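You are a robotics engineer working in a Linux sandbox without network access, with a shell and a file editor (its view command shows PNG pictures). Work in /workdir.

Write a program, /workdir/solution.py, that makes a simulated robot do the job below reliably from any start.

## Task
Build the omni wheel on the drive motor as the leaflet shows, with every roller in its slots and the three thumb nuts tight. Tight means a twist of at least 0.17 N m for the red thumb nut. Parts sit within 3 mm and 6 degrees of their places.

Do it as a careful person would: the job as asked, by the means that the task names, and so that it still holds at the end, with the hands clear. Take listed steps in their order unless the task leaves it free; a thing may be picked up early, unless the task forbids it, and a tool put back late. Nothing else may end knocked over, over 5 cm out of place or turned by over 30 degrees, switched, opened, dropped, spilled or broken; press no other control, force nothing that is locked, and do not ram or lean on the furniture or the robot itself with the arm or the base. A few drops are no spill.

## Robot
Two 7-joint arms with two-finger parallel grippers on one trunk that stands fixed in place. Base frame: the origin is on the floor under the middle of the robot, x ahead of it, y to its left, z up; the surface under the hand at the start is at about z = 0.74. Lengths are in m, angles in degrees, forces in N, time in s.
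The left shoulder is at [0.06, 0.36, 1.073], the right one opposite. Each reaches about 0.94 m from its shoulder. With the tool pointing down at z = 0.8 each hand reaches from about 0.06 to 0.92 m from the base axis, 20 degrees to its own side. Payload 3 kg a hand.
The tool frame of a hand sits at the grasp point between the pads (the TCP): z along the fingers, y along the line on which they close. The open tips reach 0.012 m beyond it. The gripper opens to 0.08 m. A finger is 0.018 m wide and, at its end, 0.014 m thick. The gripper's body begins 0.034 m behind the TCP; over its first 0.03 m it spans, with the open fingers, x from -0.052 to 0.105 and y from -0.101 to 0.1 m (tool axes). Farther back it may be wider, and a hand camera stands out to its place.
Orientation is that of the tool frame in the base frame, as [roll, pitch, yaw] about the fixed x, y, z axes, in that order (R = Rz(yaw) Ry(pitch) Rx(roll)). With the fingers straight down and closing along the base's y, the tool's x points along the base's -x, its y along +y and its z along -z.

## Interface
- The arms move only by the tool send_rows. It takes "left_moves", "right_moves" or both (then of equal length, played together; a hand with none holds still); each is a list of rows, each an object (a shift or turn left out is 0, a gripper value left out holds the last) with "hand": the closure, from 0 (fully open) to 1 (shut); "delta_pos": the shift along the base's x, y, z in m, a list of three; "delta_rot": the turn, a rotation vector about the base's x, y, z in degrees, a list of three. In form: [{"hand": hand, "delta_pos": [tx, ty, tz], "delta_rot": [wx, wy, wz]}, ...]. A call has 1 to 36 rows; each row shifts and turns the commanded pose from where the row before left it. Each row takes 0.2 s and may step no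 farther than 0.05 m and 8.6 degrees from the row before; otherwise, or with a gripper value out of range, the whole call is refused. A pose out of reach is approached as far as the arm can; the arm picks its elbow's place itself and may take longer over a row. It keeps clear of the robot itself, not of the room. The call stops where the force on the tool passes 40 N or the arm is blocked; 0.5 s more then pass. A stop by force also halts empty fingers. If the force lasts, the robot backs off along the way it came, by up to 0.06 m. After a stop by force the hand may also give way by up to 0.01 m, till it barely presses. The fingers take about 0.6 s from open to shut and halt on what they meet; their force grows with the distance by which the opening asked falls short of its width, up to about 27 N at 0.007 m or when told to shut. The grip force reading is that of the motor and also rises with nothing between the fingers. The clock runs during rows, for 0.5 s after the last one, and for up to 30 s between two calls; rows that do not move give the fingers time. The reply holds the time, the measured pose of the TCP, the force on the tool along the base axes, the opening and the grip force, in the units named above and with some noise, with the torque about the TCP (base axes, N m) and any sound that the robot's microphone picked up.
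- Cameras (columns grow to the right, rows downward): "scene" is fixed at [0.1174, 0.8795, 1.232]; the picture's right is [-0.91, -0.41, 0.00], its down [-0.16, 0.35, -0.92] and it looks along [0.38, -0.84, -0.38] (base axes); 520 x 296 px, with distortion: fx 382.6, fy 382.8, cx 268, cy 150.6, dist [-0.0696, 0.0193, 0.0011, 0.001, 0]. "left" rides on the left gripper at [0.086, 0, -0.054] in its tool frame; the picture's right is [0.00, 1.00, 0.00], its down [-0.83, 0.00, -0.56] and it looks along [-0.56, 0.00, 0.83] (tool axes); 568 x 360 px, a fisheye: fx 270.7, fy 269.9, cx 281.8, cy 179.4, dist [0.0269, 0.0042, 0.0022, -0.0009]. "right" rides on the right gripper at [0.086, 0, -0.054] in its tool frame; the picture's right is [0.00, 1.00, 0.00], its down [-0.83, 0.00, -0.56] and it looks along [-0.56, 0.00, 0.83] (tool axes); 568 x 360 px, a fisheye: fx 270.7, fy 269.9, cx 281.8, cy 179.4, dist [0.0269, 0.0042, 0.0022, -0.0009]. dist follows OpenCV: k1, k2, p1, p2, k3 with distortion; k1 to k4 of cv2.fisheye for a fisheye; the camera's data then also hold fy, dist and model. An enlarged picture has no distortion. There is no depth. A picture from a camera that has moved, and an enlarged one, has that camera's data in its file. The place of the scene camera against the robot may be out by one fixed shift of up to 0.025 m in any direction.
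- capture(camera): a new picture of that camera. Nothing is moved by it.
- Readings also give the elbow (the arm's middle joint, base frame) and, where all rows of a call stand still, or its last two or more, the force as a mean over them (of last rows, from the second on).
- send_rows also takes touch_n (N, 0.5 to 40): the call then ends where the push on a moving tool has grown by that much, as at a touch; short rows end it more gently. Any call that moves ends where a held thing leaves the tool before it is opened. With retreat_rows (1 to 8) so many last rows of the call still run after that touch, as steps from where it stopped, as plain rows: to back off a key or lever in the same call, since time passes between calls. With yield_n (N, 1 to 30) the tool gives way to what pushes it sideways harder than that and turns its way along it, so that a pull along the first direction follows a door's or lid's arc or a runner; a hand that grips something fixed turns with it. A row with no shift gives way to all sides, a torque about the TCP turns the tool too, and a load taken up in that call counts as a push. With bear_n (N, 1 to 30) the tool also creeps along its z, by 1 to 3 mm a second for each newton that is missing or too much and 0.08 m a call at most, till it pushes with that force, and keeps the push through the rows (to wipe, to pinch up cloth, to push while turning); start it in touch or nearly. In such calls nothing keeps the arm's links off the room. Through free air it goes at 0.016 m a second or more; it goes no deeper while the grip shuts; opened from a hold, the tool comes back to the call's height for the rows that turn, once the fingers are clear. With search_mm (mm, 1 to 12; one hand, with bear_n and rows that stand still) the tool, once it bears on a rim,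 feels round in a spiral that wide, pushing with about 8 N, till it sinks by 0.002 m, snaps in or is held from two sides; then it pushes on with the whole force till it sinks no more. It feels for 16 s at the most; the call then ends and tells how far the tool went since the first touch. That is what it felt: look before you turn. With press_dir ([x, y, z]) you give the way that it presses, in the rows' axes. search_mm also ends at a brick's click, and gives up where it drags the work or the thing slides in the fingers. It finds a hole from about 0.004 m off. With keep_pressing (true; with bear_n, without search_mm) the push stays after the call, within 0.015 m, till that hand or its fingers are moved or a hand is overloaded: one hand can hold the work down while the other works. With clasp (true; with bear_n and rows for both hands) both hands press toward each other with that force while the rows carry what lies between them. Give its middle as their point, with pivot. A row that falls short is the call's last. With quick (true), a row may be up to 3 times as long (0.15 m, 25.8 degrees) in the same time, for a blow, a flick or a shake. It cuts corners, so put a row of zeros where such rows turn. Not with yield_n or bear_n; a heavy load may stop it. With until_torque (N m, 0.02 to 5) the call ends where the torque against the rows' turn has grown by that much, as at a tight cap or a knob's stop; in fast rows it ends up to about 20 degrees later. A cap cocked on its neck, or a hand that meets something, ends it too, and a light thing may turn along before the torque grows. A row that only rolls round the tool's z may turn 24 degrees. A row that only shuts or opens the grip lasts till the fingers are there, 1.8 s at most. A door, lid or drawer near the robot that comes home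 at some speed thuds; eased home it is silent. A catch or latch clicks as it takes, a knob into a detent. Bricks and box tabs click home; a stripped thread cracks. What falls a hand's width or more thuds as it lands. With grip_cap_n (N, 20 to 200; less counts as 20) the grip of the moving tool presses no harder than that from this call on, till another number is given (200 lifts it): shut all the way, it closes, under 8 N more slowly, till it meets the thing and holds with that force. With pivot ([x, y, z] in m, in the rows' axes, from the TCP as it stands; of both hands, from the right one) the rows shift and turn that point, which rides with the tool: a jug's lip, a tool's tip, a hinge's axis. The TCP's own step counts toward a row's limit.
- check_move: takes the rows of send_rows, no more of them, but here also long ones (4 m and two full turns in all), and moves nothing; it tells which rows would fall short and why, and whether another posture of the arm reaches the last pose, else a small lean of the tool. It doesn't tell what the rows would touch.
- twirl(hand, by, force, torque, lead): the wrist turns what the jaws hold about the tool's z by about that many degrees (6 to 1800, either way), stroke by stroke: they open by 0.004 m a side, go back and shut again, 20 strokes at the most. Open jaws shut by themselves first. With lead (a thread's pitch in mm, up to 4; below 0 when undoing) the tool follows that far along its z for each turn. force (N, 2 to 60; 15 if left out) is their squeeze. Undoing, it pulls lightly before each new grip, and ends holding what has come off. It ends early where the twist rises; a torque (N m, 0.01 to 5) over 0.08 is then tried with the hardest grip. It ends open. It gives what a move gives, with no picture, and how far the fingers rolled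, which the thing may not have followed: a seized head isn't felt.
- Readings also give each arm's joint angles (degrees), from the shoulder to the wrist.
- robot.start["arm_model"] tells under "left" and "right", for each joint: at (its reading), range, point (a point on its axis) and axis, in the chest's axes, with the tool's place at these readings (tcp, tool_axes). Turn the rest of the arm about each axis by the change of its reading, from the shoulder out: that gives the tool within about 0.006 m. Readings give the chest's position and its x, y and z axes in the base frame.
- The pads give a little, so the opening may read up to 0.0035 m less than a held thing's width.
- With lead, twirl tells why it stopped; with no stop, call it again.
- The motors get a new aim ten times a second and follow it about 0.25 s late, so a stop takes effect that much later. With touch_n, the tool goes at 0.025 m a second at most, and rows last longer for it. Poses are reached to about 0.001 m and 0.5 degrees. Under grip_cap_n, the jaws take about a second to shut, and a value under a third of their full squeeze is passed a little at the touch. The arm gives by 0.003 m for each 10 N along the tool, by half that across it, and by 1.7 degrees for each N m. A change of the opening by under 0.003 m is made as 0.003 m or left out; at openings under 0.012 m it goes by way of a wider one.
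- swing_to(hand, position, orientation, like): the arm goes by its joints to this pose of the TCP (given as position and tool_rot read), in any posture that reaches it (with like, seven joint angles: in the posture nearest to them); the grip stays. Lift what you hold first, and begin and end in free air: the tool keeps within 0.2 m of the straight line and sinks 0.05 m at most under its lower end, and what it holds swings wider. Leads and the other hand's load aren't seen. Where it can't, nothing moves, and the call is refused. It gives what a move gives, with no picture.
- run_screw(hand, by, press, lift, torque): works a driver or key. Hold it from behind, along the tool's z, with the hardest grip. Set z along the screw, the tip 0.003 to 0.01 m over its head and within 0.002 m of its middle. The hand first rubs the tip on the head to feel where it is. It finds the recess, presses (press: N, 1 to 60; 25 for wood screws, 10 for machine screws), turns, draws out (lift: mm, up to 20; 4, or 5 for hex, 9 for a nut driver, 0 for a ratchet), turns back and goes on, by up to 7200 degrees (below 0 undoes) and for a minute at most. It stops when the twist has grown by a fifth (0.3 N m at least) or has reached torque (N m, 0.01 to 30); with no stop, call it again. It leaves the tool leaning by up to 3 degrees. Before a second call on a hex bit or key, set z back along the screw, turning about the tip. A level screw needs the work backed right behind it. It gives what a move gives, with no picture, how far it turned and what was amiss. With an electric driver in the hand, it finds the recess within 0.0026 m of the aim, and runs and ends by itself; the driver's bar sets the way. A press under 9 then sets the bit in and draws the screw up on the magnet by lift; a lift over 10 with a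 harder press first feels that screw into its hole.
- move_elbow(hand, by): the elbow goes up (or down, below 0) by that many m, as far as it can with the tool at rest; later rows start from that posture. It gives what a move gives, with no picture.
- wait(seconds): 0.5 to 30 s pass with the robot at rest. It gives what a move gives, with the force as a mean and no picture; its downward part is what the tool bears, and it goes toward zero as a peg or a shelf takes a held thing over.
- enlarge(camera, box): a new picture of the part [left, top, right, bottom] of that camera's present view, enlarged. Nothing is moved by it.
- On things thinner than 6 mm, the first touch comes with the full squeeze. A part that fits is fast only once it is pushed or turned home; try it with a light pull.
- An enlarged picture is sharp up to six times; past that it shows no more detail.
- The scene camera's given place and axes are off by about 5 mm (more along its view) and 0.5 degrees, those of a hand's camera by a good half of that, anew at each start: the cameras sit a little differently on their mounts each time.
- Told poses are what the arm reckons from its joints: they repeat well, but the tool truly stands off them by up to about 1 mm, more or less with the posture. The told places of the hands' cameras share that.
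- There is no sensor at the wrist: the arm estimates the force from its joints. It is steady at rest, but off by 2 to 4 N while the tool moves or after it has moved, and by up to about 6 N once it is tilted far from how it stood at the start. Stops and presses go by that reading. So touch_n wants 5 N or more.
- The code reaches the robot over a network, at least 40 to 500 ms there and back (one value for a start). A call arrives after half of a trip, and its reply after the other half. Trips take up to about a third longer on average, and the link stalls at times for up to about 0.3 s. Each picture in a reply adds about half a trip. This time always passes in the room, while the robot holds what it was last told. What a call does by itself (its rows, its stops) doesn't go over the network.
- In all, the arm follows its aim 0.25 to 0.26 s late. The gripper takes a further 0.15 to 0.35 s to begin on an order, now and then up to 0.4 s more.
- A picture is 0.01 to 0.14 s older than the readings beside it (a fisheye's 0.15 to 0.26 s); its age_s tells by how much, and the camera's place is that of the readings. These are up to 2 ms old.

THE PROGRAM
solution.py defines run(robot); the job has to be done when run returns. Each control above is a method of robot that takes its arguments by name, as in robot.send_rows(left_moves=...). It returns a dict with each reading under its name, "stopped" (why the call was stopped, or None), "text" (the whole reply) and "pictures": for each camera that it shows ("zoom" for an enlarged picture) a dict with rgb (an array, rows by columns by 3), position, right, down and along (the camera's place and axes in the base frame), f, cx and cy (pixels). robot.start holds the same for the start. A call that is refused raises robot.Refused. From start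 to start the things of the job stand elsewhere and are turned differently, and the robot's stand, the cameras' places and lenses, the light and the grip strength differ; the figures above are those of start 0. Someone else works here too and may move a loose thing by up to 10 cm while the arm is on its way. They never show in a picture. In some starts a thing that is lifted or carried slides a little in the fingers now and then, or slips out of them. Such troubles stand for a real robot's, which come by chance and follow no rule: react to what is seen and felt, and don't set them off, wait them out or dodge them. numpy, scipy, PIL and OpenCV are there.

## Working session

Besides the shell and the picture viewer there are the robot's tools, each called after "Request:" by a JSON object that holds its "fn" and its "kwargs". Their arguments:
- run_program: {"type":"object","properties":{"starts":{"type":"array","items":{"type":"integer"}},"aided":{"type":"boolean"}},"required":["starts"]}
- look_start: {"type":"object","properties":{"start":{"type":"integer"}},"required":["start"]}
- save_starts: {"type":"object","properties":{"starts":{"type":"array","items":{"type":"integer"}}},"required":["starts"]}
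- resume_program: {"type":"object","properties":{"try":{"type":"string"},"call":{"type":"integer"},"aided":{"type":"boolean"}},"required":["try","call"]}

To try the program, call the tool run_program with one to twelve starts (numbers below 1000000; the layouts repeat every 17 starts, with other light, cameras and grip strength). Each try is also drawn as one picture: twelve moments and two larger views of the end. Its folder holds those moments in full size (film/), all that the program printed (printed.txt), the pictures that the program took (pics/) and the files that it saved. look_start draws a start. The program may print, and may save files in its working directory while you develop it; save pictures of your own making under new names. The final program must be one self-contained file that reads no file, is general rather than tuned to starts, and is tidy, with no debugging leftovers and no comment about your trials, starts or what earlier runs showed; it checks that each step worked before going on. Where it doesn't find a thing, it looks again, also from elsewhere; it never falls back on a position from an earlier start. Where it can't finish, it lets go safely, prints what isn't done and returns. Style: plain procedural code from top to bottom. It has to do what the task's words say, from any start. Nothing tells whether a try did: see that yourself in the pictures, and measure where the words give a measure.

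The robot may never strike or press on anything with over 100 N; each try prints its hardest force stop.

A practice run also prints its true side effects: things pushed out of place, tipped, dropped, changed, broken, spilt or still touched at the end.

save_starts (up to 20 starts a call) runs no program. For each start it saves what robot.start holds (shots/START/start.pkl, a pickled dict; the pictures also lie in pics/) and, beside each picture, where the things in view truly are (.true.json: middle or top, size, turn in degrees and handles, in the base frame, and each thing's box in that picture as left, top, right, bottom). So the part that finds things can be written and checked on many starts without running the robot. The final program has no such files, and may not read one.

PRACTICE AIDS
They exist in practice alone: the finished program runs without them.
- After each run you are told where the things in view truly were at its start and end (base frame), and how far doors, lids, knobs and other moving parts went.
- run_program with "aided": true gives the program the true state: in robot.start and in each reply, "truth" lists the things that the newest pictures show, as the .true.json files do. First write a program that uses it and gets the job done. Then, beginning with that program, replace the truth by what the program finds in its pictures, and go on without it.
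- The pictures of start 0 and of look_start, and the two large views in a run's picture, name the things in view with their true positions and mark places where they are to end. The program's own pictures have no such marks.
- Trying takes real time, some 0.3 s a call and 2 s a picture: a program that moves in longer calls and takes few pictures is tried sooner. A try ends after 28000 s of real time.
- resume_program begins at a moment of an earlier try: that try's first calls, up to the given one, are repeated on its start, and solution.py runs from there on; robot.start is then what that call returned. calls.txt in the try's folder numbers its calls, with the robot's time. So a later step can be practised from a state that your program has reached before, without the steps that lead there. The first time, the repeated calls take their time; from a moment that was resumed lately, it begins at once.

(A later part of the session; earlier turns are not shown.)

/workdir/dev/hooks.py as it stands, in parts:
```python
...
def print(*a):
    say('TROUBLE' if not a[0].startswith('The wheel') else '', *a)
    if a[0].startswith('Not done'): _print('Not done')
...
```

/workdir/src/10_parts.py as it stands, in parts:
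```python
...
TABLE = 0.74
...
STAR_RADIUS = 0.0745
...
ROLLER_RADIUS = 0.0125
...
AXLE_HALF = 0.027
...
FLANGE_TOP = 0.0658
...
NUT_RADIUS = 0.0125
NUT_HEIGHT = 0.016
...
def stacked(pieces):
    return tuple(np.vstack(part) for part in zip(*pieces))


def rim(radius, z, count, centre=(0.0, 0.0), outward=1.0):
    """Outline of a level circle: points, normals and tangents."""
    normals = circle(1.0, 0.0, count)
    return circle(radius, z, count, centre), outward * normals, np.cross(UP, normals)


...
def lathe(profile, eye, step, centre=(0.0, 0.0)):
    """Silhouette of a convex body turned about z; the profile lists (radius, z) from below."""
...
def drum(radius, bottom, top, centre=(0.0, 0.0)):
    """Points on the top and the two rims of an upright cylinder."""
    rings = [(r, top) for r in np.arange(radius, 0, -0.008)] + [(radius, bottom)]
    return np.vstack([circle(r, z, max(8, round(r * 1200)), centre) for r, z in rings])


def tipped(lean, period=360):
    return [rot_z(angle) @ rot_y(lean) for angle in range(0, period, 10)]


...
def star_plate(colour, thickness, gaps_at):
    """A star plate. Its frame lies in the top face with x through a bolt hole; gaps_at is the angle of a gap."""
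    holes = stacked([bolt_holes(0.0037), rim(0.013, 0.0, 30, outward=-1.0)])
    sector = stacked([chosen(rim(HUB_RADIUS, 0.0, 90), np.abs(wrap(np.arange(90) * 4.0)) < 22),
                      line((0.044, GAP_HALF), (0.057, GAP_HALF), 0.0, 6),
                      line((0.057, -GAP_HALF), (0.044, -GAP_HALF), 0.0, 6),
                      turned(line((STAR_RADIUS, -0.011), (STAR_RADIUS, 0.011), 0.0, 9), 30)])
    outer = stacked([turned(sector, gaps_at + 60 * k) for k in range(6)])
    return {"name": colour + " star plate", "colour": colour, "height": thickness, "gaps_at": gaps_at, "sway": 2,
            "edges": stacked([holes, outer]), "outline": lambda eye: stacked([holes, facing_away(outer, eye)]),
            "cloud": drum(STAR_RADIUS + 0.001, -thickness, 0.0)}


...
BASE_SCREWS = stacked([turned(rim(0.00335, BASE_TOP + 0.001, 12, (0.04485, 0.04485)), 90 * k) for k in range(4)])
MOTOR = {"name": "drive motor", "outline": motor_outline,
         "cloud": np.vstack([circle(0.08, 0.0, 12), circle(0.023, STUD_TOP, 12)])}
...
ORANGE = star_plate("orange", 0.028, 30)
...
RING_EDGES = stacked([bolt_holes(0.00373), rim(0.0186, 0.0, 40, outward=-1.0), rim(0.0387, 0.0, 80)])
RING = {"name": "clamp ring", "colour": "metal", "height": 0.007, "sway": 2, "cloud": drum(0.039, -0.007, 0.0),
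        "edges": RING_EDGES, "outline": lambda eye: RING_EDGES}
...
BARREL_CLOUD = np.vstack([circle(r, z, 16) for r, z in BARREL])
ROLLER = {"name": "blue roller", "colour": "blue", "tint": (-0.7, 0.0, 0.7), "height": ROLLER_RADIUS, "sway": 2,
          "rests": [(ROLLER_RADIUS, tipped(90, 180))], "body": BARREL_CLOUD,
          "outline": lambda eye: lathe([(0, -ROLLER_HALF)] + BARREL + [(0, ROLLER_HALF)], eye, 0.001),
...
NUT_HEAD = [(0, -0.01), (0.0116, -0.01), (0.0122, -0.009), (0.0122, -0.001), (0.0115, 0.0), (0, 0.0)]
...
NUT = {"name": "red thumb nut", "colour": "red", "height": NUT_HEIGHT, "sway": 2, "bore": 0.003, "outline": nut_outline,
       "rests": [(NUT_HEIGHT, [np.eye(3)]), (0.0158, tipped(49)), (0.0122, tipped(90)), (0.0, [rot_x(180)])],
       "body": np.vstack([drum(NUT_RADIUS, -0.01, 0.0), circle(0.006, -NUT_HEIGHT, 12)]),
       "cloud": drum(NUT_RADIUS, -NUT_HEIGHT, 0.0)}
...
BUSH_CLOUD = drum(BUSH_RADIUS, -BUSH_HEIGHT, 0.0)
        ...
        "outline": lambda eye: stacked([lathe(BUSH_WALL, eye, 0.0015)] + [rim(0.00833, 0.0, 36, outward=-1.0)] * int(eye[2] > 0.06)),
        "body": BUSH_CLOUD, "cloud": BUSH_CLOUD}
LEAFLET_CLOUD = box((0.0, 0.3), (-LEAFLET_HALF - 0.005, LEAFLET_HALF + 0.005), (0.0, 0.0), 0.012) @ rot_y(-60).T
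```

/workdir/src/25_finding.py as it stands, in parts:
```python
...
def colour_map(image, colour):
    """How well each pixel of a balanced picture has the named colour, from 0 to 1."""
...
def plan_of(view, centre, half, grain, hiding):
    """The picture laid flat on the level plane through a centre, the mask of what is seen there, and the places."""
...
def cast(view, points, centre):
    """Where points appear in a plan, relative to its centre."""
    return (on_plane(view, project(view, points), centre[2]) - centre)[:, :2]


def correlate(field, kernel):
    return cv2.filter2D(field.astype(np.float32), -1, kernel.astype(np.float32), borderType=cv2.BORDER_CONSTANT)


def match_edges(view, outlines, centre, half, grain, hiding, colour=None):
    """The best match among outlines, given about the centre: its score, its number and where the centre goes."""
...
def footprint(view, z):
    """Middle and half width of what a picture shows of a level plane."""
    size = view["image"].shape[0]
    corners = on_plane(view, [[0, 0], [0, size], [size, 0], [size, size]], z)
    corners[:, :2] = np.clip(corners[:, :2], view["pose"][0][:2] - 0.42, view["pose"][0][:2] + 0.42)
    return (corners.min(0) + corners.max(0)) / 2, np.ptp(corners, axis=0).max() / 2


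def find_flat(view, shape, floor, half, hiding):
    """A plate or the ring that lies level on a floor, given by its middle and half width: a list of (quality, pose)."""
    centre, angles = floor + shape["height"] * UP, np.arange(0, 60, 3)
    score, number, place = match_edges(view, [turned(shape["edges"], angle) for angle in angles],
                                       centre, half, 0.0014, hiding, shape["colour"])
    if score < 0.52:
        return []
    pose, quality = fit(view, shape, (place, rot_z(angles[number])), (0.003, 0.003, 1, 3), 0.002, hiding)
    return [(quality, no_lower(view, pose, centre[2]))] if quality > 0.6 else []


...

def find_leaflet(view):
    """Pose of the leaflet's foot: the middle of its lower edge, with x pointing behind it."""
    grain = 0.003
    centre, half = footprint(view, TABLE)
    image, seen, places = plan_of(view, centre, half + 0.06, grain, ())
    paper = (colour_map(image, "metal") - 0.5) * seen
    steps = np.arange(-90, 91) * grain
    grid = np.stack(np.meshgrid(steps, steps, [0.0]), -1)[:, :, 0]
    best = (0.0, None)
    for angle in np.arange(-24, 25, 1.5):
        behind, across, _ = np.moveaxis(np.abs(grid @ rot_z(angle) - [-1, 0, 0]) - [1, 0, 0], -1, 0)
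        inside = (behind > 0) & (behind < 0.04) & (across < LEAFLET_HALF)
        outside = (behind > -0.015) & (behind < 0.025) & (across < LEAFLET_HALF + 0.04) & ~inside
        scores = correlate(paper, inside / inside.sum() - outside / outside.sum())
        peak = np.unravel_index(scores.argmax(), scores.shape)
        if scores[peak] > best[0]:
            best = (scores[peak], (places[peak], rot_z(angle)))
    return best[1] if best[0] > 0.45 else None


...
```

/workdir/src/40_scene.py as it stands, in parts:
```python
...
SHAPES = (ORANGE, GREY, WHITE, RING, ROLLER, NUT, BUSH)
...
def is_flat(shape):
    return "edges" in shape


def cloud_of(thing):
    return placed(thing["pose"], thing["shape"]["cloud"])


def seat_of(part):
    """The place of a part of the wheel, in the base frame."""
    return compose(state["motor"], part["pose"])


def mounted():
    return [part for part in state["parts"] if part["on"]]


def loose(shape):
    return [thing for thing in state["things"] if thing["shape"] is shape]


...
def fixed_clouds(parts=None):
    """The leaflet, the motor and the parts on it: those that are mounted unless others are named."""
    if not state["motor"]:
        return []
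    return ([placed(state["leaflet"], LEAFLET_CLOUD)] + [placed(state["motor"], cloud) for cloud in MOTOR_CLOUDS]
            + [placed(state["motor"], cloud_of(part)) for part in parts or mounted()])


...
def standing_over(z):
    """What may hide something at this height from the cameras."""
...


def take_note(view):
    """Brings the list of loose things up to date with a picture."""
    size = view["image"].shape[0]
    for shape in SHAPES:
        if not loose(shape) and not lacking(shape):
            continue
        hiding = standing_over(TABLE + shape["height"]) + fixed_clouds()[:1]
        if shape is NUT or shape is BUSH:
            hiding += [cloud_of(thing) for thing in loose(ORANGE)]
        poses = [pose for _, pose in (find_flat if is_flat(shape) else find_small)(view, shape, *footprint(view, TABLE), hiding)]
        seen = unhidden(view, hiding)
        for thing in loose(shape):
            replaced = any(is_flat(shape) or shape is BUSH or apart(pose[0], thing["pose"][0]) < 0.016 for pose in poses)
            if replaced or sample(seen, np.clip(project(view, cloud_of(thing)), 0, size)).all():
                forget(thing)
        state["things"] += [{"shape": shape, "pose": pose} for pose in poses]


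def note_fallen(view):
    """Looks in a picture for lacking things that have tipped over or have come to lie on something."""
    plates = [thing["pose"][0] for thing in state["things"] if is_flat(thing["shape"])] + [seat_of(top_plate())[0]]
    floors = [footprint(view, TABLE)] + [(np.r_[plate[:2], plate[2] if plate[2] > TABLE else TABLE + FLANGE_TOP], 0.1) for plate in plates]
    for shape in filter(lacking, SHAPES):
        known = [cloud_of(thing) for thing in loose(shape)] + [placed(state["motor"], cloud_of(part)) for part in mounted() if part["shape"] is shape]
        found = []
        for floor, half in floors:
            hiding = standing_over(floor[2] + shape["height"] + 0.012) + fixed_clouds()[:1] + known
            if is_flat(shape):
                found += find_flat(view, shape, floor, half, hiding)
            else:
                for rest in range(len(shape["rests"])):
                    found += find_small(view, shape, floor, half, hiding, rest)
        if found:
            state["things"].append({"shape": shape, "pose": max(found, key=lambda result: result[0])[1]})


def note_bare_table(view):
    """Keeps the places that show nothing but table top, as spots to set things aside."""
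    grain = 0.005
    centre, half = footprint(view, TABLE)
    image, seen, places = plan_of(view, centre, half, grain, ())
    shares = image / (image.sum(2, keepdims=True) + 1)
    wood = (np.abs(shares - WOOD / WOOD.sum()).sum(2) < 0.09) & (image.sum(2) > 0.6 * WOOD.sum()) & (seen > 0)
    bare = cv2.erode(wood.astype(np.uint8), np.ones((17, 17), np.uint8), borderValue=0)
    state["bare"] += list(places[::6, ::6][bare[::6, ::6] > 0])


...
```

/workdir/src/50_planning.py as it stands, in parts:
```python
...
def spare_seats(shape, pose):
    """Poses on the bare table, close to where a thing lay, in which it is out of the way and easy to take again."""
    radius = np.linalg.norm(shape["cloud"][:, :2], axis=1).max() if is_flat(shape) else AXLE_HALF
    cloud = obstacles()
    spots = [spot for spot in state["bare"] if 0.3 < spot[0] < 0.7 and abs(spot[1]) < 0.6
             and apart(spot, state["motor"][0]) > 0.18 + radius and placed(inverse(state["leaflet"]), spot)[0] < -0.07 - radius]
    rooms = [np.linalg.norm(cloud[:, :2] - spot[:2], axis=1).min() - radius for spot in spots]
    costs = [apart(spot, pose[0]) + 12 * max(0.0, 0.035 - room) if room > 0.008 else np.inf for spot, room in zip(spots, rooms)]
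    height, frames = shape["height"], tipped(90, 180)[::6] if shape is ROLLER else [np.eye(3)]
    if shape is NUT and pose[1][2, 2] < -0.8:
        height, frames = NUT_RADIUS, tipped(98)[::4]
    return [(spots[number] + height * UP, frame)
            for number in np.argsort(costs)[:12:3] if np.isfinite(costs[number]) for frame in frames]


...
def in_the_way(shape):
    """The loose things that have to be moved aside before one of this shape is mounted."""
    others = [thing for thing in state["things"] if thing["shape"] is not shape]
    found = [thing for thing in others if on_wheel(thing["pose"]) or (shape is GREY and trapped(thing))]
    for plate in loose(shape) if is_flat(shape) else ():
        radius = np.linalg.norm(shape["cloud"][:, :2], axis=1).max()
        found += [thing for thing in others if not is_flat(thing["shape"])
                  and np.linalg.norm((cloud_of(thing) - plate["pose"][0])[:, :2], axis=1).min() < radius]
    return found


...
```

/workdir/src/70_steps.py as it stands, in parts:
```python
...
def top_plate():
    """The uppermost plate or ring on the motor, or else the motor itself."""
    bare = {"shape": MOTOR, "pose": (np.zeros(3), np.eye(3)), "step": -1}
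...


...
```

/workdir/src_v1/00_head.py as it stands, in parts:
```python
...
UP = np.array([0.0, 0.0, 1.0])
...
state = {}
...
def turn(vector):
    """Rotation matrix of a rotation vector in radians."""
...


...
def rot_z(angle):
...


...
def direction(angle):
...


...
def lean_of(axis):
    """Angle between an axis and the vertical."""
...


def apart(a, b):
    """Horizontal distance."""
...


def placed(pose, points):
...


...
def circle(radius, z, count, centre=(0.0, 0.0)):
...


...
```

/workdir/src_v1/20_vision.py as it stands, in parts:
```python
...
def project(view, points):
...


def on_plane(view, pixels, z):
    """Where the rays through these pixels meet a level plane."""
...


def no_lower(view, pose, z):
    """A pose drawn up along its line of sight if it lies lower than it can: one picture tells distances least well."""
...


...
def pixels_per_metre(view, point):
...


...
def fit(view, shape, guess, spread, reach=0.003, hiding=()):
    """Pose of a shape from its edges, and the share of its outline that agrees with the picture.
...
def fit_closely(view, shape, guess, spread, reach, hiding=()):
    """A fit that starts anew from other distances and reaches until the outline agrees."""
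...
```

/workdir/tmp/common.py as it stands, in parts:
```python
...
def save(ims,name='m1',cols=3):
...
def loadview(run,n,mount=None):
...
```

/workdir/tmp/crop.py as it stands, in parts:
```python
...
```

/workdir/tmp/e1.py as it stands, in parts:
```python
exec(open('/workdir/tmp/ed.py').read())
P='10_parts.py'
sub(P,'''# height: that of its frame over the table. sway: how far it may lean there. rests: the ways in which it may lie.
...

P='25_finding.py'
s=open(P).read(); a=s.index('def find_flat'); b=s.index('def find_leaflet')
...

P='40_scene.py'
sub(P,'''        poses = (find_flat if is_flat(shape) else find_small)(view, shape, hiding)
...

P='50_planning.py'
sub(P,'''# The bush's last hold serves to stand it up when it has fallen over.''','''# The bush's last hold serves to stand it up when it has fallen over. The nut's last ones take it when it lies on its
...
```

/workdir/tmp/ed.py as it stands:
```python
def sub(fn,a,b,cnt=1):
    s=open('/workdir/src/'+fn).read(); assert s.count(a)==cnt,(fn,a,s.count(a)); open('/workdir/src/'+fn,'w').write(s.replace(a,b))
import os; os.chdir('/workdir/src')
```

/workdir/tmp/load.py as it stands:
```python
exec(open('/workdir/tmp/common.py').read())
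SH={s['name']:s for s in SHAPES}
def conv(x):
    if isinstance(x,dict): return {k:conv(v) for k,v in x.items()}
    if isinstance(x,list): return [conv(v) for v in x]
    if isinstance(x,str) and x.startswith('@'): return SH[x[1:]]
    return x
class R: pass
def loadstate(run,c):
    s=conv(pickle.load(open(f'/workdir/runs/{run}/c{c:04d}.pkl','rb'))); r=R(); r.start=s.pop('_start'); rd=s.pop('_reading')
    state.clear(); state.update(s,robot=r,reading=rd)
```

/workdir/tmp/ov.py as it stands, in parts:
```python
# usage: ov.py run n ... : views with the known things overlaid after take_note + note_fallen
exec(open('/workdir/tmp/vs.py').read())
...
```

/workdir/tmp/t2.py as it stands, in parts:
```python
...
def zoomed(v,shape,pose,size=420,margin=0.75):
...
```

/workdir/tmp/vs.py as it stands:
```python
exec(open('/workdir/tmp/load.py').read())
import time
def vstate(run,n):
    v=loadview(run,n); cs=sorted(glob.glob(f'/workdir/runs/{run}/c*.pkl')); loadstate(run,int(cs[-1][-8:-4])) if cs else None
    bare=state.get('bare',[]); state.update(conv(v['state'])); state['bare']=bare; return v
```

View /workdir/tmp/m1.png

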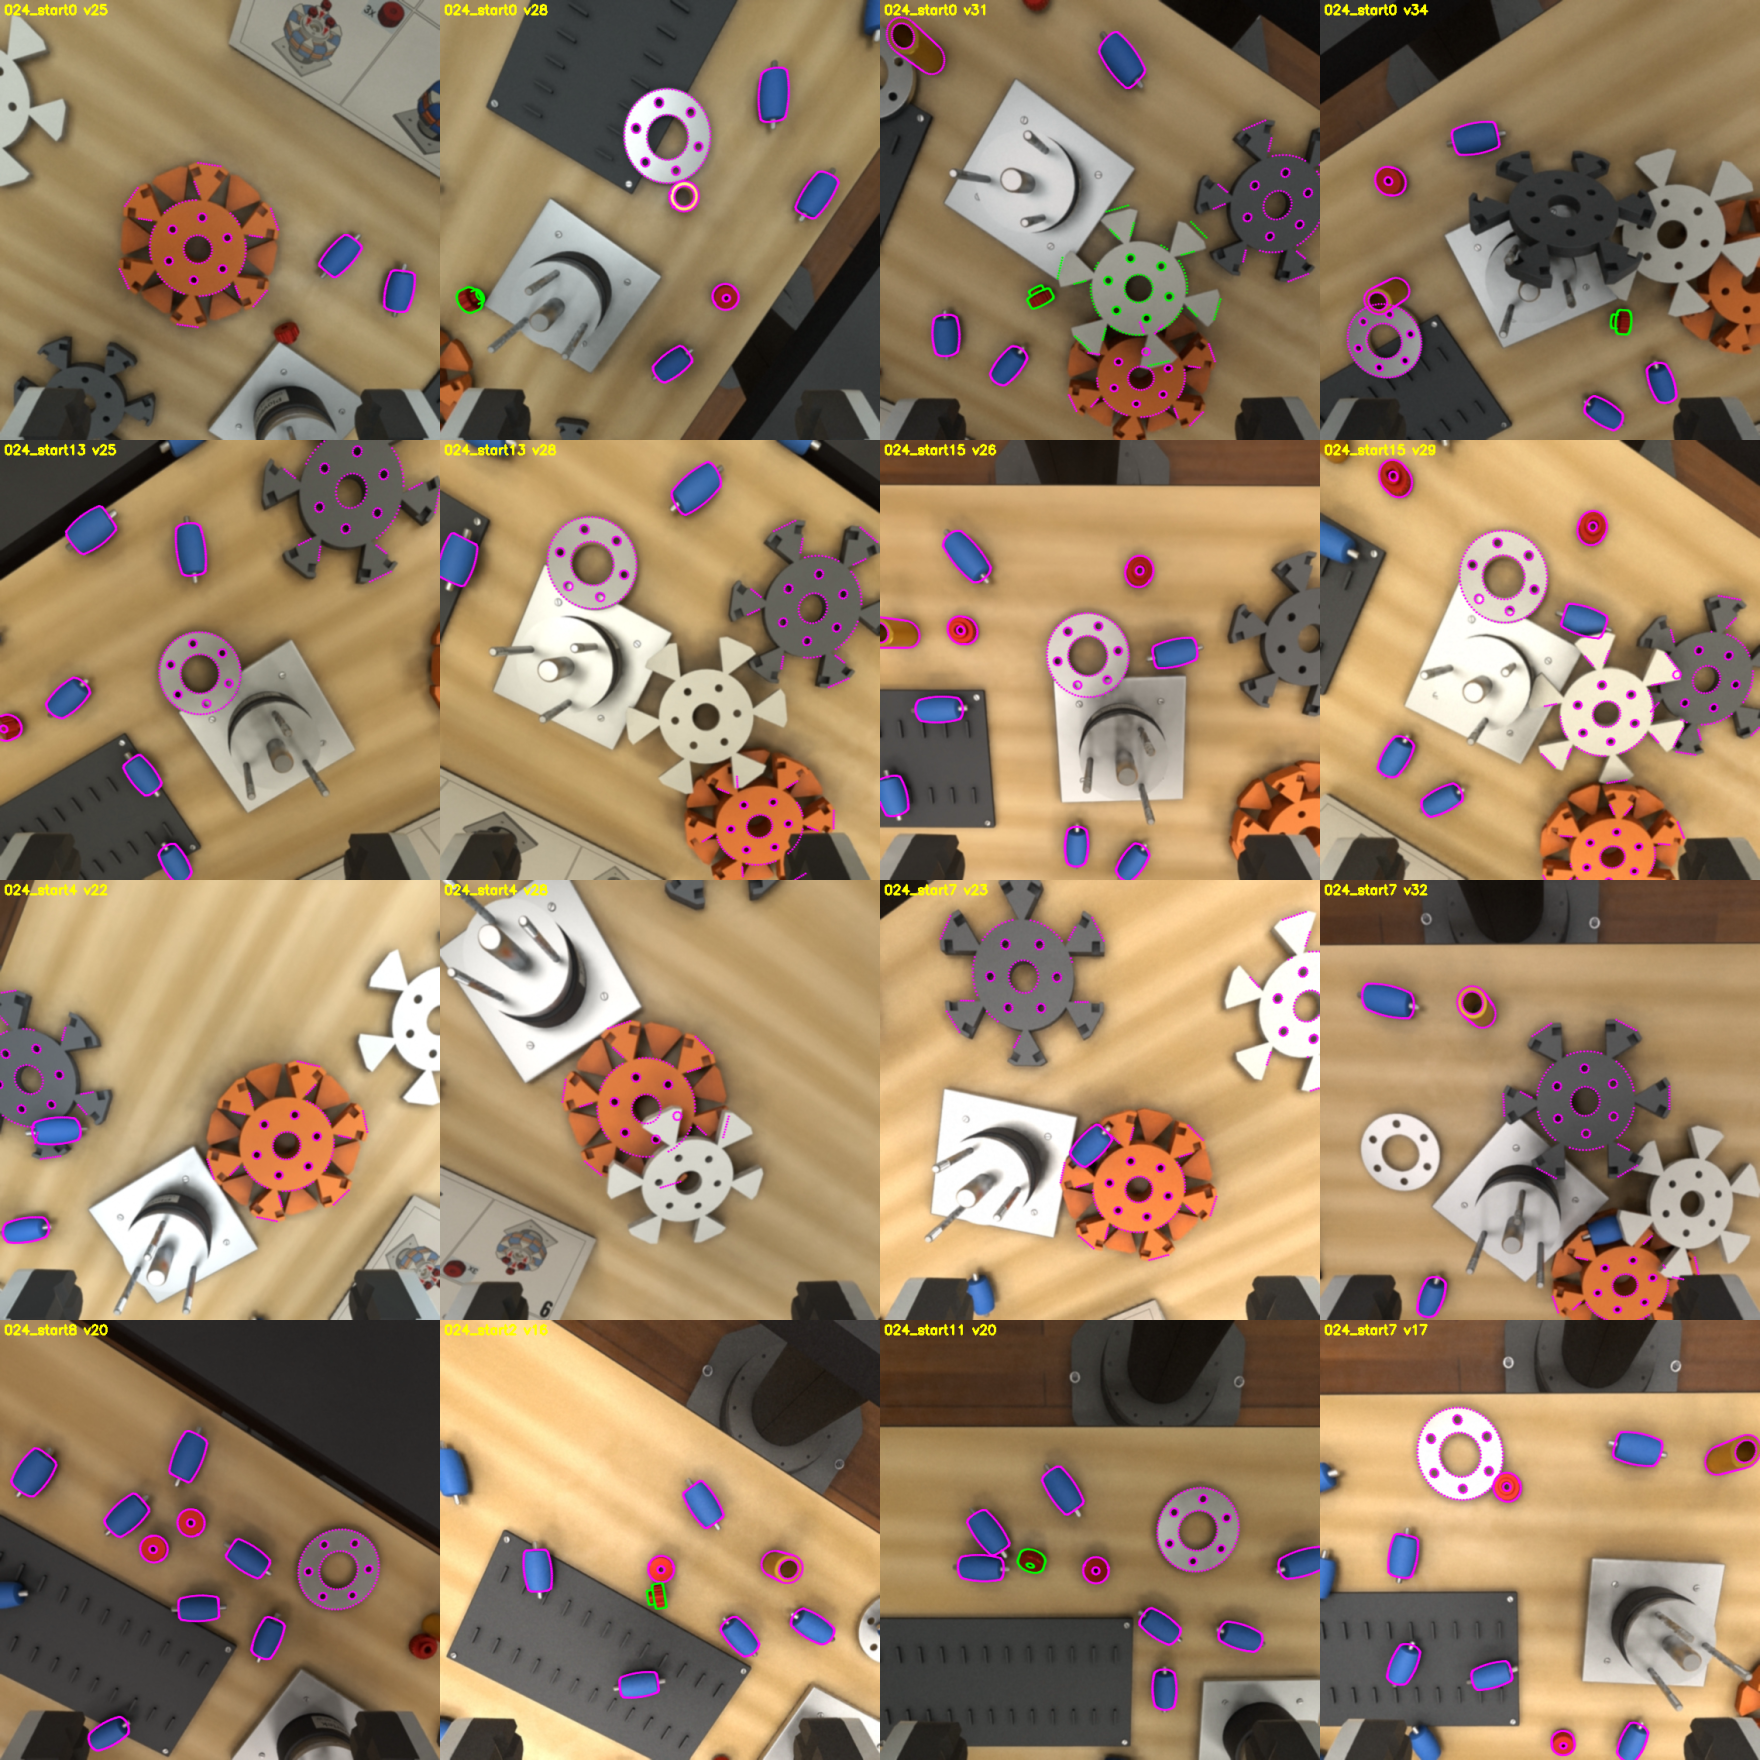

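```bash
cd /workdir && cat > tmp/e2.py <<'EOF'
exec(open('/workdir/tmp/ed.py').read())
P='25_finding.py'
s=open(P).read(); a=s.index('def find_flat'); b=s.index('def find_leaflet')
s=s[:a]+'''def is_close(view, point):
    """Whether a picture shows enough detail at a point to tell how a thing lies there."""
    return pixels_per_metre(view, point) > 1100


def match_flat(view, shape, centre, half, lean, hiding):
    """The best match of a plate or the ring that leans by this rotation: its score and its pose."""
    frames = [lean @ rot_z(angle) for angle in range(0, 60, 3)]
    score, number, place = match_edges(view, [tuple(part @ frame.T for part in shape["edges"]) for frame in frames],
                                       centre, half, 0.0014, hiding, shape["colour"])
    return score, (place, frames[number])


def find_flat(view, shape, floor, half, hiding):
    """A plate or the ring that lies on a floor or leans up from it, as a list of at most one (quality, pose).

    The floor is given by its middle and its half width.
    """
    level = floor[2] + shape["height"]
    score, guess = match_flat(view, shape, np.r_[floor[:2], level], half, np.eye(3), hiding)
    pose, quality = fit(view, shape, guess, (0.003, 0.003, 1, 3), 0.002, hiding) if score > 0.52 else (None, 0.0)
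    if quality < 0.9 and score > 0.25 and is_close(view, guess[0]):
        matches = []
        for lean, count in ((0, 1), (12, 6), (24, 10), (36, 14)):
            centre = on_plane(view, project(view, guess[0]), level + 0.008 + shape["radius"] * np.sin(np.radians(lean)))
            matches += [match_flat(view, shape, centre, shape["radius"] + 0.04, turn(np.radians(lean) * direction(360 * k / count)), hiding)
                        for k in range(count)]
        for _, guess in sorted(matches, key=lambda match: -match[0])[:4]:
            leaning = fit_closely(view, shape, guess, (0.004, 0.01, 8, 4), 0.003, hiding)
            if leaning[1] > max(0.7, quality + 0.03):
                pose, quality = leaning
    return [(quality, no_lower(view, pose, level))] if quality > 0.6 else []


def body_masks(view, shape, poses, middle, grain):
    """A small thing at these poses about a place in a plan: masks of its body, and kernels that favour a clear band around it."""
    reach = round(0.048 / grain)
    bodies, kernels = np.zeros((len(poses), 2 * reach + 1, 2 * reach + 1), np.uint8), []
    for body, pose in zip(bodies, poses):
        flat = cast(view, middle + placed(pose, shape["body"]), middle)
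        cv2.fillConvexPoly(body, cv2.convexHull(np.round(flat / grain + reach).astype(np.int32)), 1)
        band = cv2.dilate(body, np.ones((7, 7), np.uint8)) - body
        if lean_of(pose[1][:, 2]) < 10:
            cv2.circle(body, (reach, reach), round(shape["bore"] / grain), 0, -1)
        kernels.append(body / body.sum() - 0.6 * band / band.sum())
    return bodies, kernels


def find_small(view, shape, floor, half, hiding):
    """All rollers, nuts or bushes on a floor, by their colour and then their edges, as a list of (quality, pose)."""
    grain = 0.001
    image, seen, places = plan_of(view, floor + shape["height"] * UP, half, grain, hiding)
    tinted = colour_map(image, shape["colour"]) * seen
    found = []
    for left, top, width, height, area in cv2.connectedComponentsWithStats((tinted > 0.5).astype(np.uint8))[2][1:]:
        if area < 60 or max(width, height) > 150:
            continue
        window = np.s_[max(0, top - 12):top + height + 12, max(0, left - 12):left + width + 12]
        middle = places[top + height // 2, left + width // 2]
        rests = [[((z - shape["height"]) * UP, frame) for frame in frames]
                 for z, frames in shape["rests"][:None if is_close(view, middle) else 1]]
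        masks = [body_masks(view, shape, poses, middle, grain) for poses in rests]
        remainder = tinted[window].copy()
        for _ in range(4):
            options = []
            for poses, (bodies, kernels) in zip(rests, masks):
                scores = np.array([correlate(remainder, kernel) for kernel in kernels])
                number, row, column = np.unravel_index(scores.argmax(), scores.shape)
                if scores[number, row, column] >= 0.33:
                    guess = (places[window][row, column] + poses[number][0], poses[number][1])
                    pose, quality = fit(view, shape, guess, (0.003, 0.002, 0.3, 8), 0.003, hiding)
                    shift = np.float32([[1, 0, column - len(bodies[0]) // 2], [0, 1, row - len(bodies[0]) // 2]])
                    options.append((quality, no_lower(view, pose, guess[0][2]), cv2.warpAffine(bodies[number], shift, remainder.shape[::-1])))
            if not options:
                break
            if DEBUG: print('     ', shape['colour'], (options[0][1][0]*1000).round(), ['%.2f' % o[0] for o in options])
            quality, pose, taken = max(options, key=lambda option: option[0])
            remainder[taken > 0] = 0
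            if quality > 0.74 and all(apart(pose[0], other[0]) > 0.015 for _, other in found):
                found.append((quality, pose))
    return found


DEBUG = False
'''+s[b:]
open(P,'w').write(s)
P='10_parts.py'
sub(P,'"gaps_at": gaps_at, "sway": 2,','"radius": STAR_RADIUS, "gaps_at": gaps_at, "sway": 2,')
sub(P,'"height": 0.007, "sway": 2, "cloud"','"height": 0.007, "radius": 0.039, "sway": 2, "cloud"')
sub(P,'''"rests": [(ROLLER_RADIUS, tipped(90, 180))], "body"''','''"rests": [(ROLLER_RADIUS, tipped(90, 180))], "body"''')
P='50_planning.py'
sub(P,'''radius = np.linalg.norm(shape["cloud"][:, :2], axis=1).max() if is_flat(shape) else AXLE_HALF''','''radius = shape.get("radius", AXLE_HALF)''')
sub(P,'''        radius = np.linalg.norm(shape["cloud"][:, :2], axis=1).max()
''','')
sub(P,'''axis=1).min() < radius]''','''axis=1).min() < shape["radius"] + 0.001]''')
P='40_scene.py'
s=open(P).read(); a=s.index('def note_fallen'); b=s.index('def note_bare_table')
s=s[:a]+'''def note_perched(view):
    """Looks in a picture for lacking things that have come to lie on a plate or on the motor."""
    plate = seat_of(top_plate())[0]
    floors = [np.r_[plate[:2], max(plate[2], TABLE + FLANGE_TOP)]] + [thing["pose"][0] for thing in state["things"] if is_flat(thing["shape"])]
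    for shape in filter(lacking, SHAPES):
        known = ([cloud_of(thing) for thing in loose(shape)] + fixed_clouds()[:1]
                 + [placed(seat_of(part), shape["cloud"]) for part in mounted() if part["shape"] is shape])
        found = [result for floor in floors for result in find(view, shape, floor, 0.09 + shape.get("radius", 0.0), known)]
        if found:
            state["things"].append({"shape": shape, "pose": max(found, key=lambda result: result[0])[1]})


'''+s[b:]
open(P,'w').write(s)
sub(P,'(find_flat if is_flat(shape) else find_small)(view, shape, *footprint(view, TABLE), hiding)','find(view, shape, *footprint(view, TABLE), hiding)')
sub(P,'def take_note(view):','''def find(view, shape, floor, half, hiding):
    return (find_flat if is_flat(shape) else find_small)(view, shape, floor, half, hiding)


def take_note(view):''')
sub(P,'note_fallen(view)','note_perched(view)')
EOF
python3 tmp/e2.py; sed -i 's/note_fallen/note_perched/g' tmp/ov.py dev/drop2.py; cat > tmp/t3.py <<'EOF'
exec(open('/workdir/tmp/vs.py').read())
DEBUG=True
for run,ns in (('024_start15',(14,17,20,23,26,29)),('024_start7',(14,17,20)),('024_start8',(14,17,20,21)),('024_start2',(16,17)),('024_start11',(17,20)),('024_start13',(14,17,20)),('024_start0',(14,18,25,28)),('024_start4',(14,17))):
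  for n in ns:
    v=vstate(run,n); print(run,n); find_small(v,NUT,*footprint(v,TABLE),standing_over(TABLE+0.016)+fixed_clouds()[:1]+[cloud_of(t) for t in loose(ORANGE)])
EOF
python3 tmp/t3.py | tr -d "',[]" | paste -sd' ' | sed 's/024_/\n/g; s/  */ /g; s/red/|/g'
```

```text
start15 14 | 375. -78. 759. 0.96 0.57 0.57 0.66 | 303. 88. 756. 0.93 0.79 0.62 0.88 
start15 17 | 320. -175. 756. 0.82 0.74 0.58 0.92 | 376. -80. 758. 0.86 0.61 0.50 0.58 
start15 20 | 320. -173. 757. 0.84 0.62 0.65 0.78 | 355. -77. 756. 0.85 0.68 0.69 0.92 | 303. 86. 756. 0.85 0.58 0.57 0.85 
start15 23 | 302. 91. 757. 0.82 0.65 0.53 0.83 
start15 26 | 354. -75. 757. 0.84 0.67 0.66 0.82 | 303. 88. 756. 0.91 0.66 0.67 0.89 
start15 29 | 354. -76. 756. 0.84 0.60 0.57 0.81 | 304. 87. 756. 0.86 0.63 0.53 0.87 
start7 14 | 403. -386. 756. 0.91 0.59 0.65 0.74 | 419. -194. 760. 0.99 0.54 0.58 0.68 
start7 17 | 362. -171. 756. 0.77 0.68 0.60 0.85 | 625. -115. 759. 0.97 0.55 0.53 0.69 
start7 20 | 366. -170. 756. 0.76 0.74 0.63 0.93 | 628. -108. 756. 1.00 0.63 0.56 0.74 
start8 14 | 264. 150. 756. 0.79 0.67 0.52 0.88 
start8 17 | 226. -196. 759. 0.99 0.52 0.42 0.67 | 314. -132. 756. 0.92 0.65 0.52 0.57 
start8 20 | 314. -132. 756. 0.76 0.54 0.50 0.57 | 276. -113. 756. 0.89 0.64 0.44 0.62 | 264. 146. 756. 0.70 0.83 0.49 0.59 
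start8 21 | 313. -131. 759. 1.00 0.42 0.42 0.67 | 275. -113. 757. 0.97 0.58 0.55 0.66 
start2 16 | 417. -98. 758. 0.91 0.84 0.63 0.68 | 441. -86. 756. 0.58 0.55 0.94 0.69 
start2 17 | 417. -99. 756. 0.95 0.58 0.61 0.84 | 440. -87. 756. 0.62 0.53 0.85 0.62 
start11 17 | 401. -212. 760. 0.78 0.59 0.57 0.51 | 405. -153. 756. 1.00 0.66 0.56 0.67 
start11 20 | 401. -212. 758. 0.72 0.90 0.47 0.61 | 410. -151. 757. 1.00 0.69 0.63 0.65 
start13 14 | 553. -239. 761. 1.00 0.56 0.69 0.70 | 323. -197. 758. 0.98 0.67 0.54 0.71 | 295. -54. 761. 0.99 0.65 0.46 0.65 
start13 17 | 325. -196. 759. 0.97 0.86 0.76 0.90 | 543. -161. 758. 0.98 0.64 0.56 0.61 | 298. -53. 762. 0.98 0.69 0.54 0.64 
start13 20 | 322. -195. 760. 1.00 0.70 0.50 0.65 | 297. -55. 757. 0.77 0.93 0.58 0.66 
start0 14 | 675. -124. 756. 0.80 0.53 0.66 0.83 | 523. -25. 759. 0.99 0.56 0.52 0.66 
start0 18 | 675. -121. 756. 0.76 0.56 0.48 0.96 | 499. 9. 756. 0.48 0.45 0.90 0.55 
start0 25 | 501. 7. 759. 0.74 0.66 0.52 0.71 
start0 28 | 282. -125. 759. 0.96 0.63 0.47 0.70 | 498. 5. 759. 0.73 0.63 0.57 0.58 
start4 14 | 359. -374. 756. 0.86 0.65 0.70 0.86 | 475. -346. 758. 0.92 0.61 0.60 0.61 
start4 17 | 360. -372. 756. 0.86 0.69 0.61 0.87 | 475. -372. 756. 0.91 0.74 0.70 0.87
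```

```bash
cd /workdir && grep -E "fit|PICK|feel|shut" runs/024_start0/log.txt | sed -n 5,22p | cut -c1-150; grep -A3 "c118 PICK" runs/024_start11/log.txt | cut -c1-150;  cat > tmp/e3.py <<'EOF'
exec(open('/workdir/tmp/ed.py').read())
P='10_parts.py'
sub(P,'"body": BARREL_CLOUD','"body": [BARREL_CLOUD]')
sub(P,'"body": BUSH_CLOUD','"body": [BUSH_CLOUD]')
sub(P,'"body": np.vstack([drum(NUT_RADIUS, -0.01, 0.0), circle(0.006, -NUT_HEIGHT, 12)]),','"body": [drum(NUT_RADIUS, -0.01, 0.0), drum(0.007, -NUT_HEIGHT, -0.01)],')
sub('25_finding.py','''        flat = cast(view, middle + placed(pose, shape["body"]), middle)
        cv2.fillConvexPoly(body, cv2.convexHull(np.round(flat / grain + reach).astype(np.int32)), 1)
''','''        for cloud in shape["body"]:
            flat = cast(view, middle + placed(pose, cloud), middle)
            cv2.fillConvexPoly(body, cv2.convexHull(np.round(flat / grain + reach).astype(np.int32)), 1)
''')
EOF
python3 tmp/e3.py; cat > tmp/t4.py <<'EOF'
sys_argv=1
exec(open('/workdir/tmp/vs.py').read())
exec(open('/workdir/tmp/t2.py').read().split('\n',1)[1].split('if len(sys')[0])
DEBUG=True; ims=[]
for run,ns in (('024_start0',(15,16,17,19,20,25,28)),('024_start11',(21,)),('023_start50',(146,147))):
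  for n in ns:
    v=vstate(run,n); print(run,n); c=v['points'].mean(0); c[2]=TABLE
    for q,p in find_small(v,NUT,c,0.04 if n not in (25,28) else 0.25,[]): ims.append(zoomed(v,NUT,p,340))
save(ims,'m1',5)
EOF
python3 tmp/t4.py | tr -d "',[]" | paste -sd' ' | sed 's/02._/\n/g; s/  */ /g; s/red/|/g'
```

```text
 124.0 c64   shut 0.0226 27.1 [-0.3, 0.5, -0.1]
 135.6 c74 PICK red thumb nut right cost 2.15 [ 281.7 -125.1  756.9] d 152 lean 15 yaw 60 w 0.024 [ 47.  16.   0. 157.  -9.  21.  -4.]
 145.4 c78   fit v15 red thumb nut q=0.70 [-0.2  0.9 -2.4] mm [ 4.2  0.2 -3.9] deg
 148.3 c79 PICK red thumb nut right cost 1.23 [523.2 -25.  759.3] d 111 lean 0 yaw -30 w 0.024 [ 36.  35.   0. 120.  -0.  24.  66.]
 153.8 c83   fit v16 red thumb nut q=0.82 [-1.6  2.5  0.9] mm [0.3 1.4 0.2] deg
 157.5 c86   fit v17 red thumb nut q=0.92 [ 1.7 -1.  -3.8] mm [-0.4 -1.5  2.3] deg
 161.0 c87   feel  [-0.2 -0.  -0.3] mm [ 0.1 -0.2  0.1] deg F [0.1, 0.0, 0.1]
 162.3 c88   shut 0.023 27.0 [0.1, 0.0, -0.1]
 174.5 c98 PICK red thumb nut right cost 3.14 [502.5  13.1 752.5] d 109 lean 18 yaw -125 w 0.024 [  41.   42.    0.  104.   -5.   52. -190.]
 192.4 c102   fit v19 red thumb nut q=0.81 [2.1 3.7 3.5] mm [-0.6  0.5  0.3] deg
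 196.0 c105   fit v20 red thumb nut q=0.95 [-2.4 -3.5 -4.5] mm [ 0.9 -0.6  0.1] deg
 199.4 c106   feel  [-0.2  0.3  0. ] mm [-0.2 -0.3  0.2] deg F [1.2, -0.8, 0.3]
 200.7 c107   shut 0.023 27.5 [1.6, -1.0, 0.2]
 204.7 c111   fit v21 red thumb nut q=0.86 [-0.2  0.4  0.2] mm [ 2.8 -1.9  0.7] deg
 210.6 c114   feel  [-0.1 -0.5  0.2] mm [-0.  -0.2  0.1] deg F [0.5, -0.7, 0.7]
 215.7 c119   fit v22 red thumb nut q=0.99 [ 0.2 -2.2 -0.3] mm [-0.1  0.1  0.6] deg
 215.7 c119 PICK blue roller right cost 2.14 [ 633.  -197.7  752.5] d 261 lean 8 yaw -164 w 0.038 [  16.   36.    0.  121.    0.   15. -180.]
 220.3 c123   fit v23 blue roller q=1.00 [-1.9  0.2 -0.3] mm [ 0.   0.  -0.8] deg
 229.4 c118 PICK-ASIDE red thumb nut right cost 3.41 [ 404.5 -212.2  760.4] d 304 lean 24 yaw 142 w 0.024 [  25.   21.    0.  143.   -6.   39. -114.]
 245.9 c122   fit v21 red thumb nut q=0.78 [ -5.6  -0.9 -12.3] mm [-0.3 -0.7  2.8] deg
 245.9 c122 TROUBLE Trying again: there is no room to grip the red thumb nut that way
 249.2 c123 PICK blue roller right cost 2.31 [ 420.6 -413.1  752.5] d 473 lean 0 yaw 102 w 0.038 [  -8.   16.    0.  160.   -0.    4. -110.]

start0 15 | 281. -125. 756. 0.57 0.31 0.33 0.38 
start0 16 | 522. -23. 760. 0.81 0.42 0.30 0.43 
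start0 17 | 523. -24. 756. 0.87 0.26 0.39 0.56 
start0 19 | 501. 11. 760. 0.64 0.44 0.37 0.62 
start0 20 | 499. 8. 758. 0.25 0.31 0.33 0.37 
start0 25 | 501. 7. 759. 0.73 0.56 0.54 0.72 
start0 28 | 282. -125. 759. 0.96 0.64 0.62 0.70 | 497. 5. 759. 0.70 0.61 0.52 0.59 
start11 21 | 400. -213. 756. 0.53 0.49 0.41 0.46 
start50 146 | 367. -345. 759. 0.83 0.43 0.42 0.62 
start50 147 | 365. -345. 757. 0.90 0.58 0.44 0.40
```

View /workdir/tmp/m1.png

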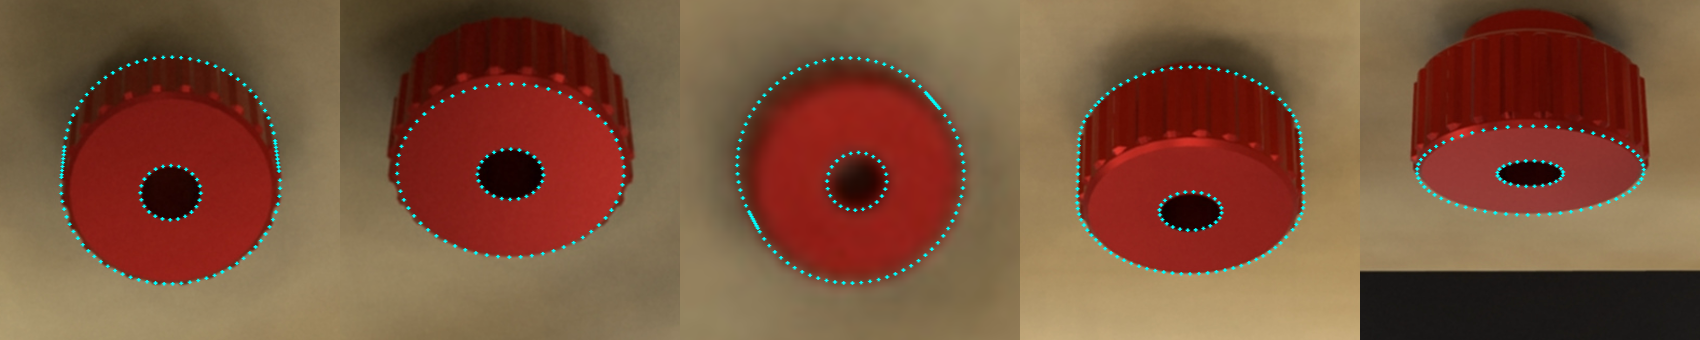

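```bash
cd /workdir && cat > tmp/fz.py <<'EOF'
# usage: fz.py run n ... : crops round the logged fits
exec(open('/workdir/tmp/vs.py').read())
exec(open('/workdir/tmp/t2.py').read().split('\n',1)[1].split('if len(sys')[0])
ims=[];run=None;SH['drive motor']=MOTOR
for a in sys.argv[1:]:
    if not a.isdigit(): run=a; continue
    v=loadview(run,int(a)); f=open(f'/workdir/runs/{run}/f{int(a):03d}.pkl','rb'); rec=[]
    while True:
        try: rec.append(pickle.load(f))
        except EOFError: break
    name,g,p,q=max((r for r in rec if r[0]==rec[0][0]),key=lambda r:r[3]); im=zoomed(v,SH[name],p,340,0.9); cv2.putText(im,f'{run[-7:]} v{a} q{q:.2f}',(3,14),0,0.5,(255,255,0),1); ims.append(im)
save(ims,'m1',min(5,len(ims)))
EOF
python3 tmp/fz.py 024_start0 15 19 20 21 22 024_start11 21; cp tmp/m1.png tmp/m2.png; python3 tmp/crop.py 024_start0 25 28 024_start15 17 20 024_start11 20; python3 -c "
import cv2,numpy as np
a=cv2.imread('/workdir/tmp/m2.png');b=cv2.imread('/workdir/tmp/m1.png');a[340:620,300:1700]=b[:280,:1400] if False else a[340:620,300:1700]
b=cv2.resize(b,(1360,272));a[340:612,340:1700]=b;cv2.imwrite('/workdir/tmp/m1.png',a)"
```

```text
(no output)
```

View /workdir/tmp/m1.png

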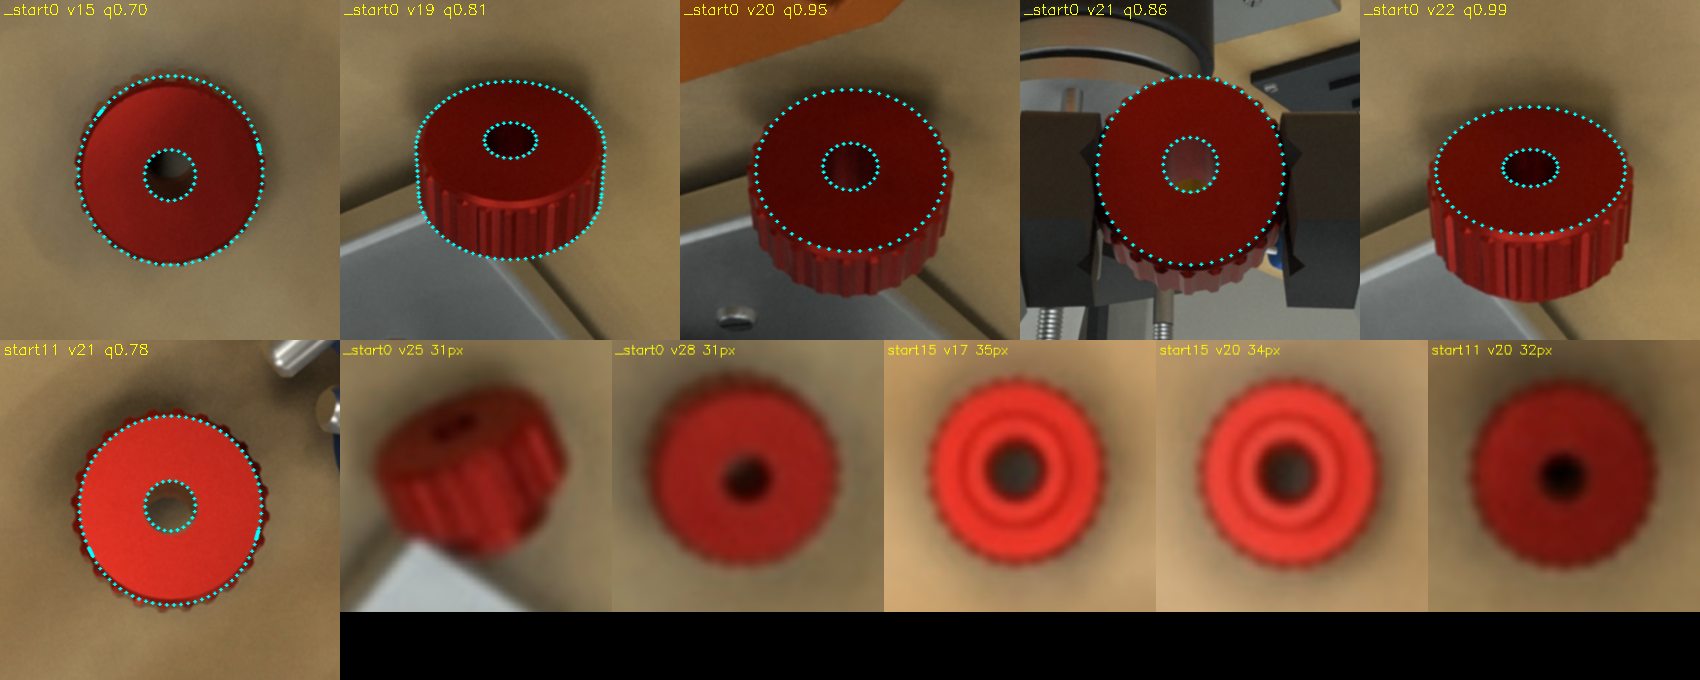

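```bash
cd /workdir && cat > tmp/t5.py <<'EOF'
exec(open('/workdir/tmp/vs.py').read())
import os,collections
hole=rim(0.00335, 0.0, 24, outward=-1.0)
A=dict(NUT,outline=lambda eye: stacked([rim(0.0115,0,60),hole])); B=dict(NUT,outline=lambda eye: stacked([lathe(NUT_HEAD,eye,0.001),hole]))
res=collections.defaultdict(list)
for run in sorted(glob.glob('/workdir/runs/02[03]*')):
    r=os.path.basename(run)
    for fn in sorted(glob.glob(run+'/f*.pkl')):
        f=open(fn,'rb'); rec=[]
        while True:
            try: rec.append(pickle.load(f))
            except EOFError: break
        rec=[x for x in rec if x[0]==NUT['name']]
        if not rec: continue
        v=loadview(r,int(fn[-7:-4]))
        for name,g,p,q in rec[:3]:
            d=np.linalg.norm(g[0]-v['pose'][0])
            if d<0.15: continue
            table=g[0][2]<0.77; key=('table' if table else 'wheel', round(d,2) if d<0.17 else 0.18, int(pixels_per_metre(v,g[0])//2000*2000))
            if len(res[key])>=40: continue
            out=[fit_closely(v,S,g,(0.004,0.004,2,8),0.006 if table else 0.004) for S in (A,B)]
            res[key].append([o[1] for o in out]+[1000*(o[0][0][2]-(0.756 if table else g[0][2])) for o in out])
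for k in sorted(res):
    a=np.array(res[k]); print(k,len(a),'q mean',a[:,:2].mean(0),'min',a[:,:2].min(0),'dz mean',a[:,2:].mean(0),'sd',a[:,2:].std(0),'worst',np.abs(a[:,2:]).max(0))
EOF
python3 tmp/t5.py
```

```text
('table', np.float64(0.17), 8000) 1 q mean [1.   0.85] min [1.   0.85] dz mean [-0.51  3.97] sd [0. 0.] worst [0.51 3.97]
('table', 0.18, 6000) 5 q mean [0.77 0.78] min [0.67 0.68] dz mean [3.38 2.71] sd [3.84 3.71] worst [9.05 7.24]
('table', 0.18, 8000) 40 q mean [0.86 0.81] min [0.64 0.66] dz mean [0.73 3.77] sd [3.3  2.39] worst [9.66 9.15]
('wheel', np.float64(0.15), 6000) 1 q mean [0.9  0.91] min [0.9  0.91] dz mean [0.67 6.49] sd [0. 0.] worst [0.67 6.49]
('wheel', np.float64(0.15), 8000) 1 q mean [0.92 0.91] min [0.92 0.91] dz mean [-0.54  6.65] sd [0. 0.] worst [0.54 6.65]
('wheel', np.float64(0.16), 6000) 3 q mean [0.88 0.86] min [0.86 0.82] dz mean [0.31 5.12] sd [0.74 1.59] worst [1.18 7.25]
('wheel', np.float64(0.16), 8000) 10 q mean [0.89 0.85] min [0.79 0.81] dz mean [0.28 4.61] sd [1.84 1.15] worst [5.65 6.98]
('wheel', np.float64(0.16), 10000) 1 q mean [0.9 0.8] min [0.9 0.8] dz mean [-1.05  3.59] sd [0. 0.] worst [1.05 3.59]
('wheel', np.float64(0.17), 6000) 1 q mean [0.89 0.87] min [0.89 0.87] dz mean [-0.23  4.15] sd [0. 0.] worst [0.23 4.15]
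('wheel', np.float64(0.17), 8000) 26 q mean [0.9  0.84] min [0.73 0.78] dz mean [0.11 4.58] sd [1.75 1.  ] worst [6.87 6.65]
('wheel', np.float64(0.17), 10000) 1 q mean [0.88 0.87] min [0.88 0.87] dz mean [-0.59  4.77] sd [0. 0.] worst [0.59 4.77]
('wheel', 0.18, 2000) 40 q mean [0.8 0.9] min [0.32 0.33] dz mean [5.62 0.66] sd [4.47 1.19] worst [10.18  2.75]
('wheel', 0.18, 8000) 16 q mean [0.89 0.78] min [0.82 0.72] dz mean [-0.24  4.  ] sd [0.9  1.01] worst [1.81 6.14]
```

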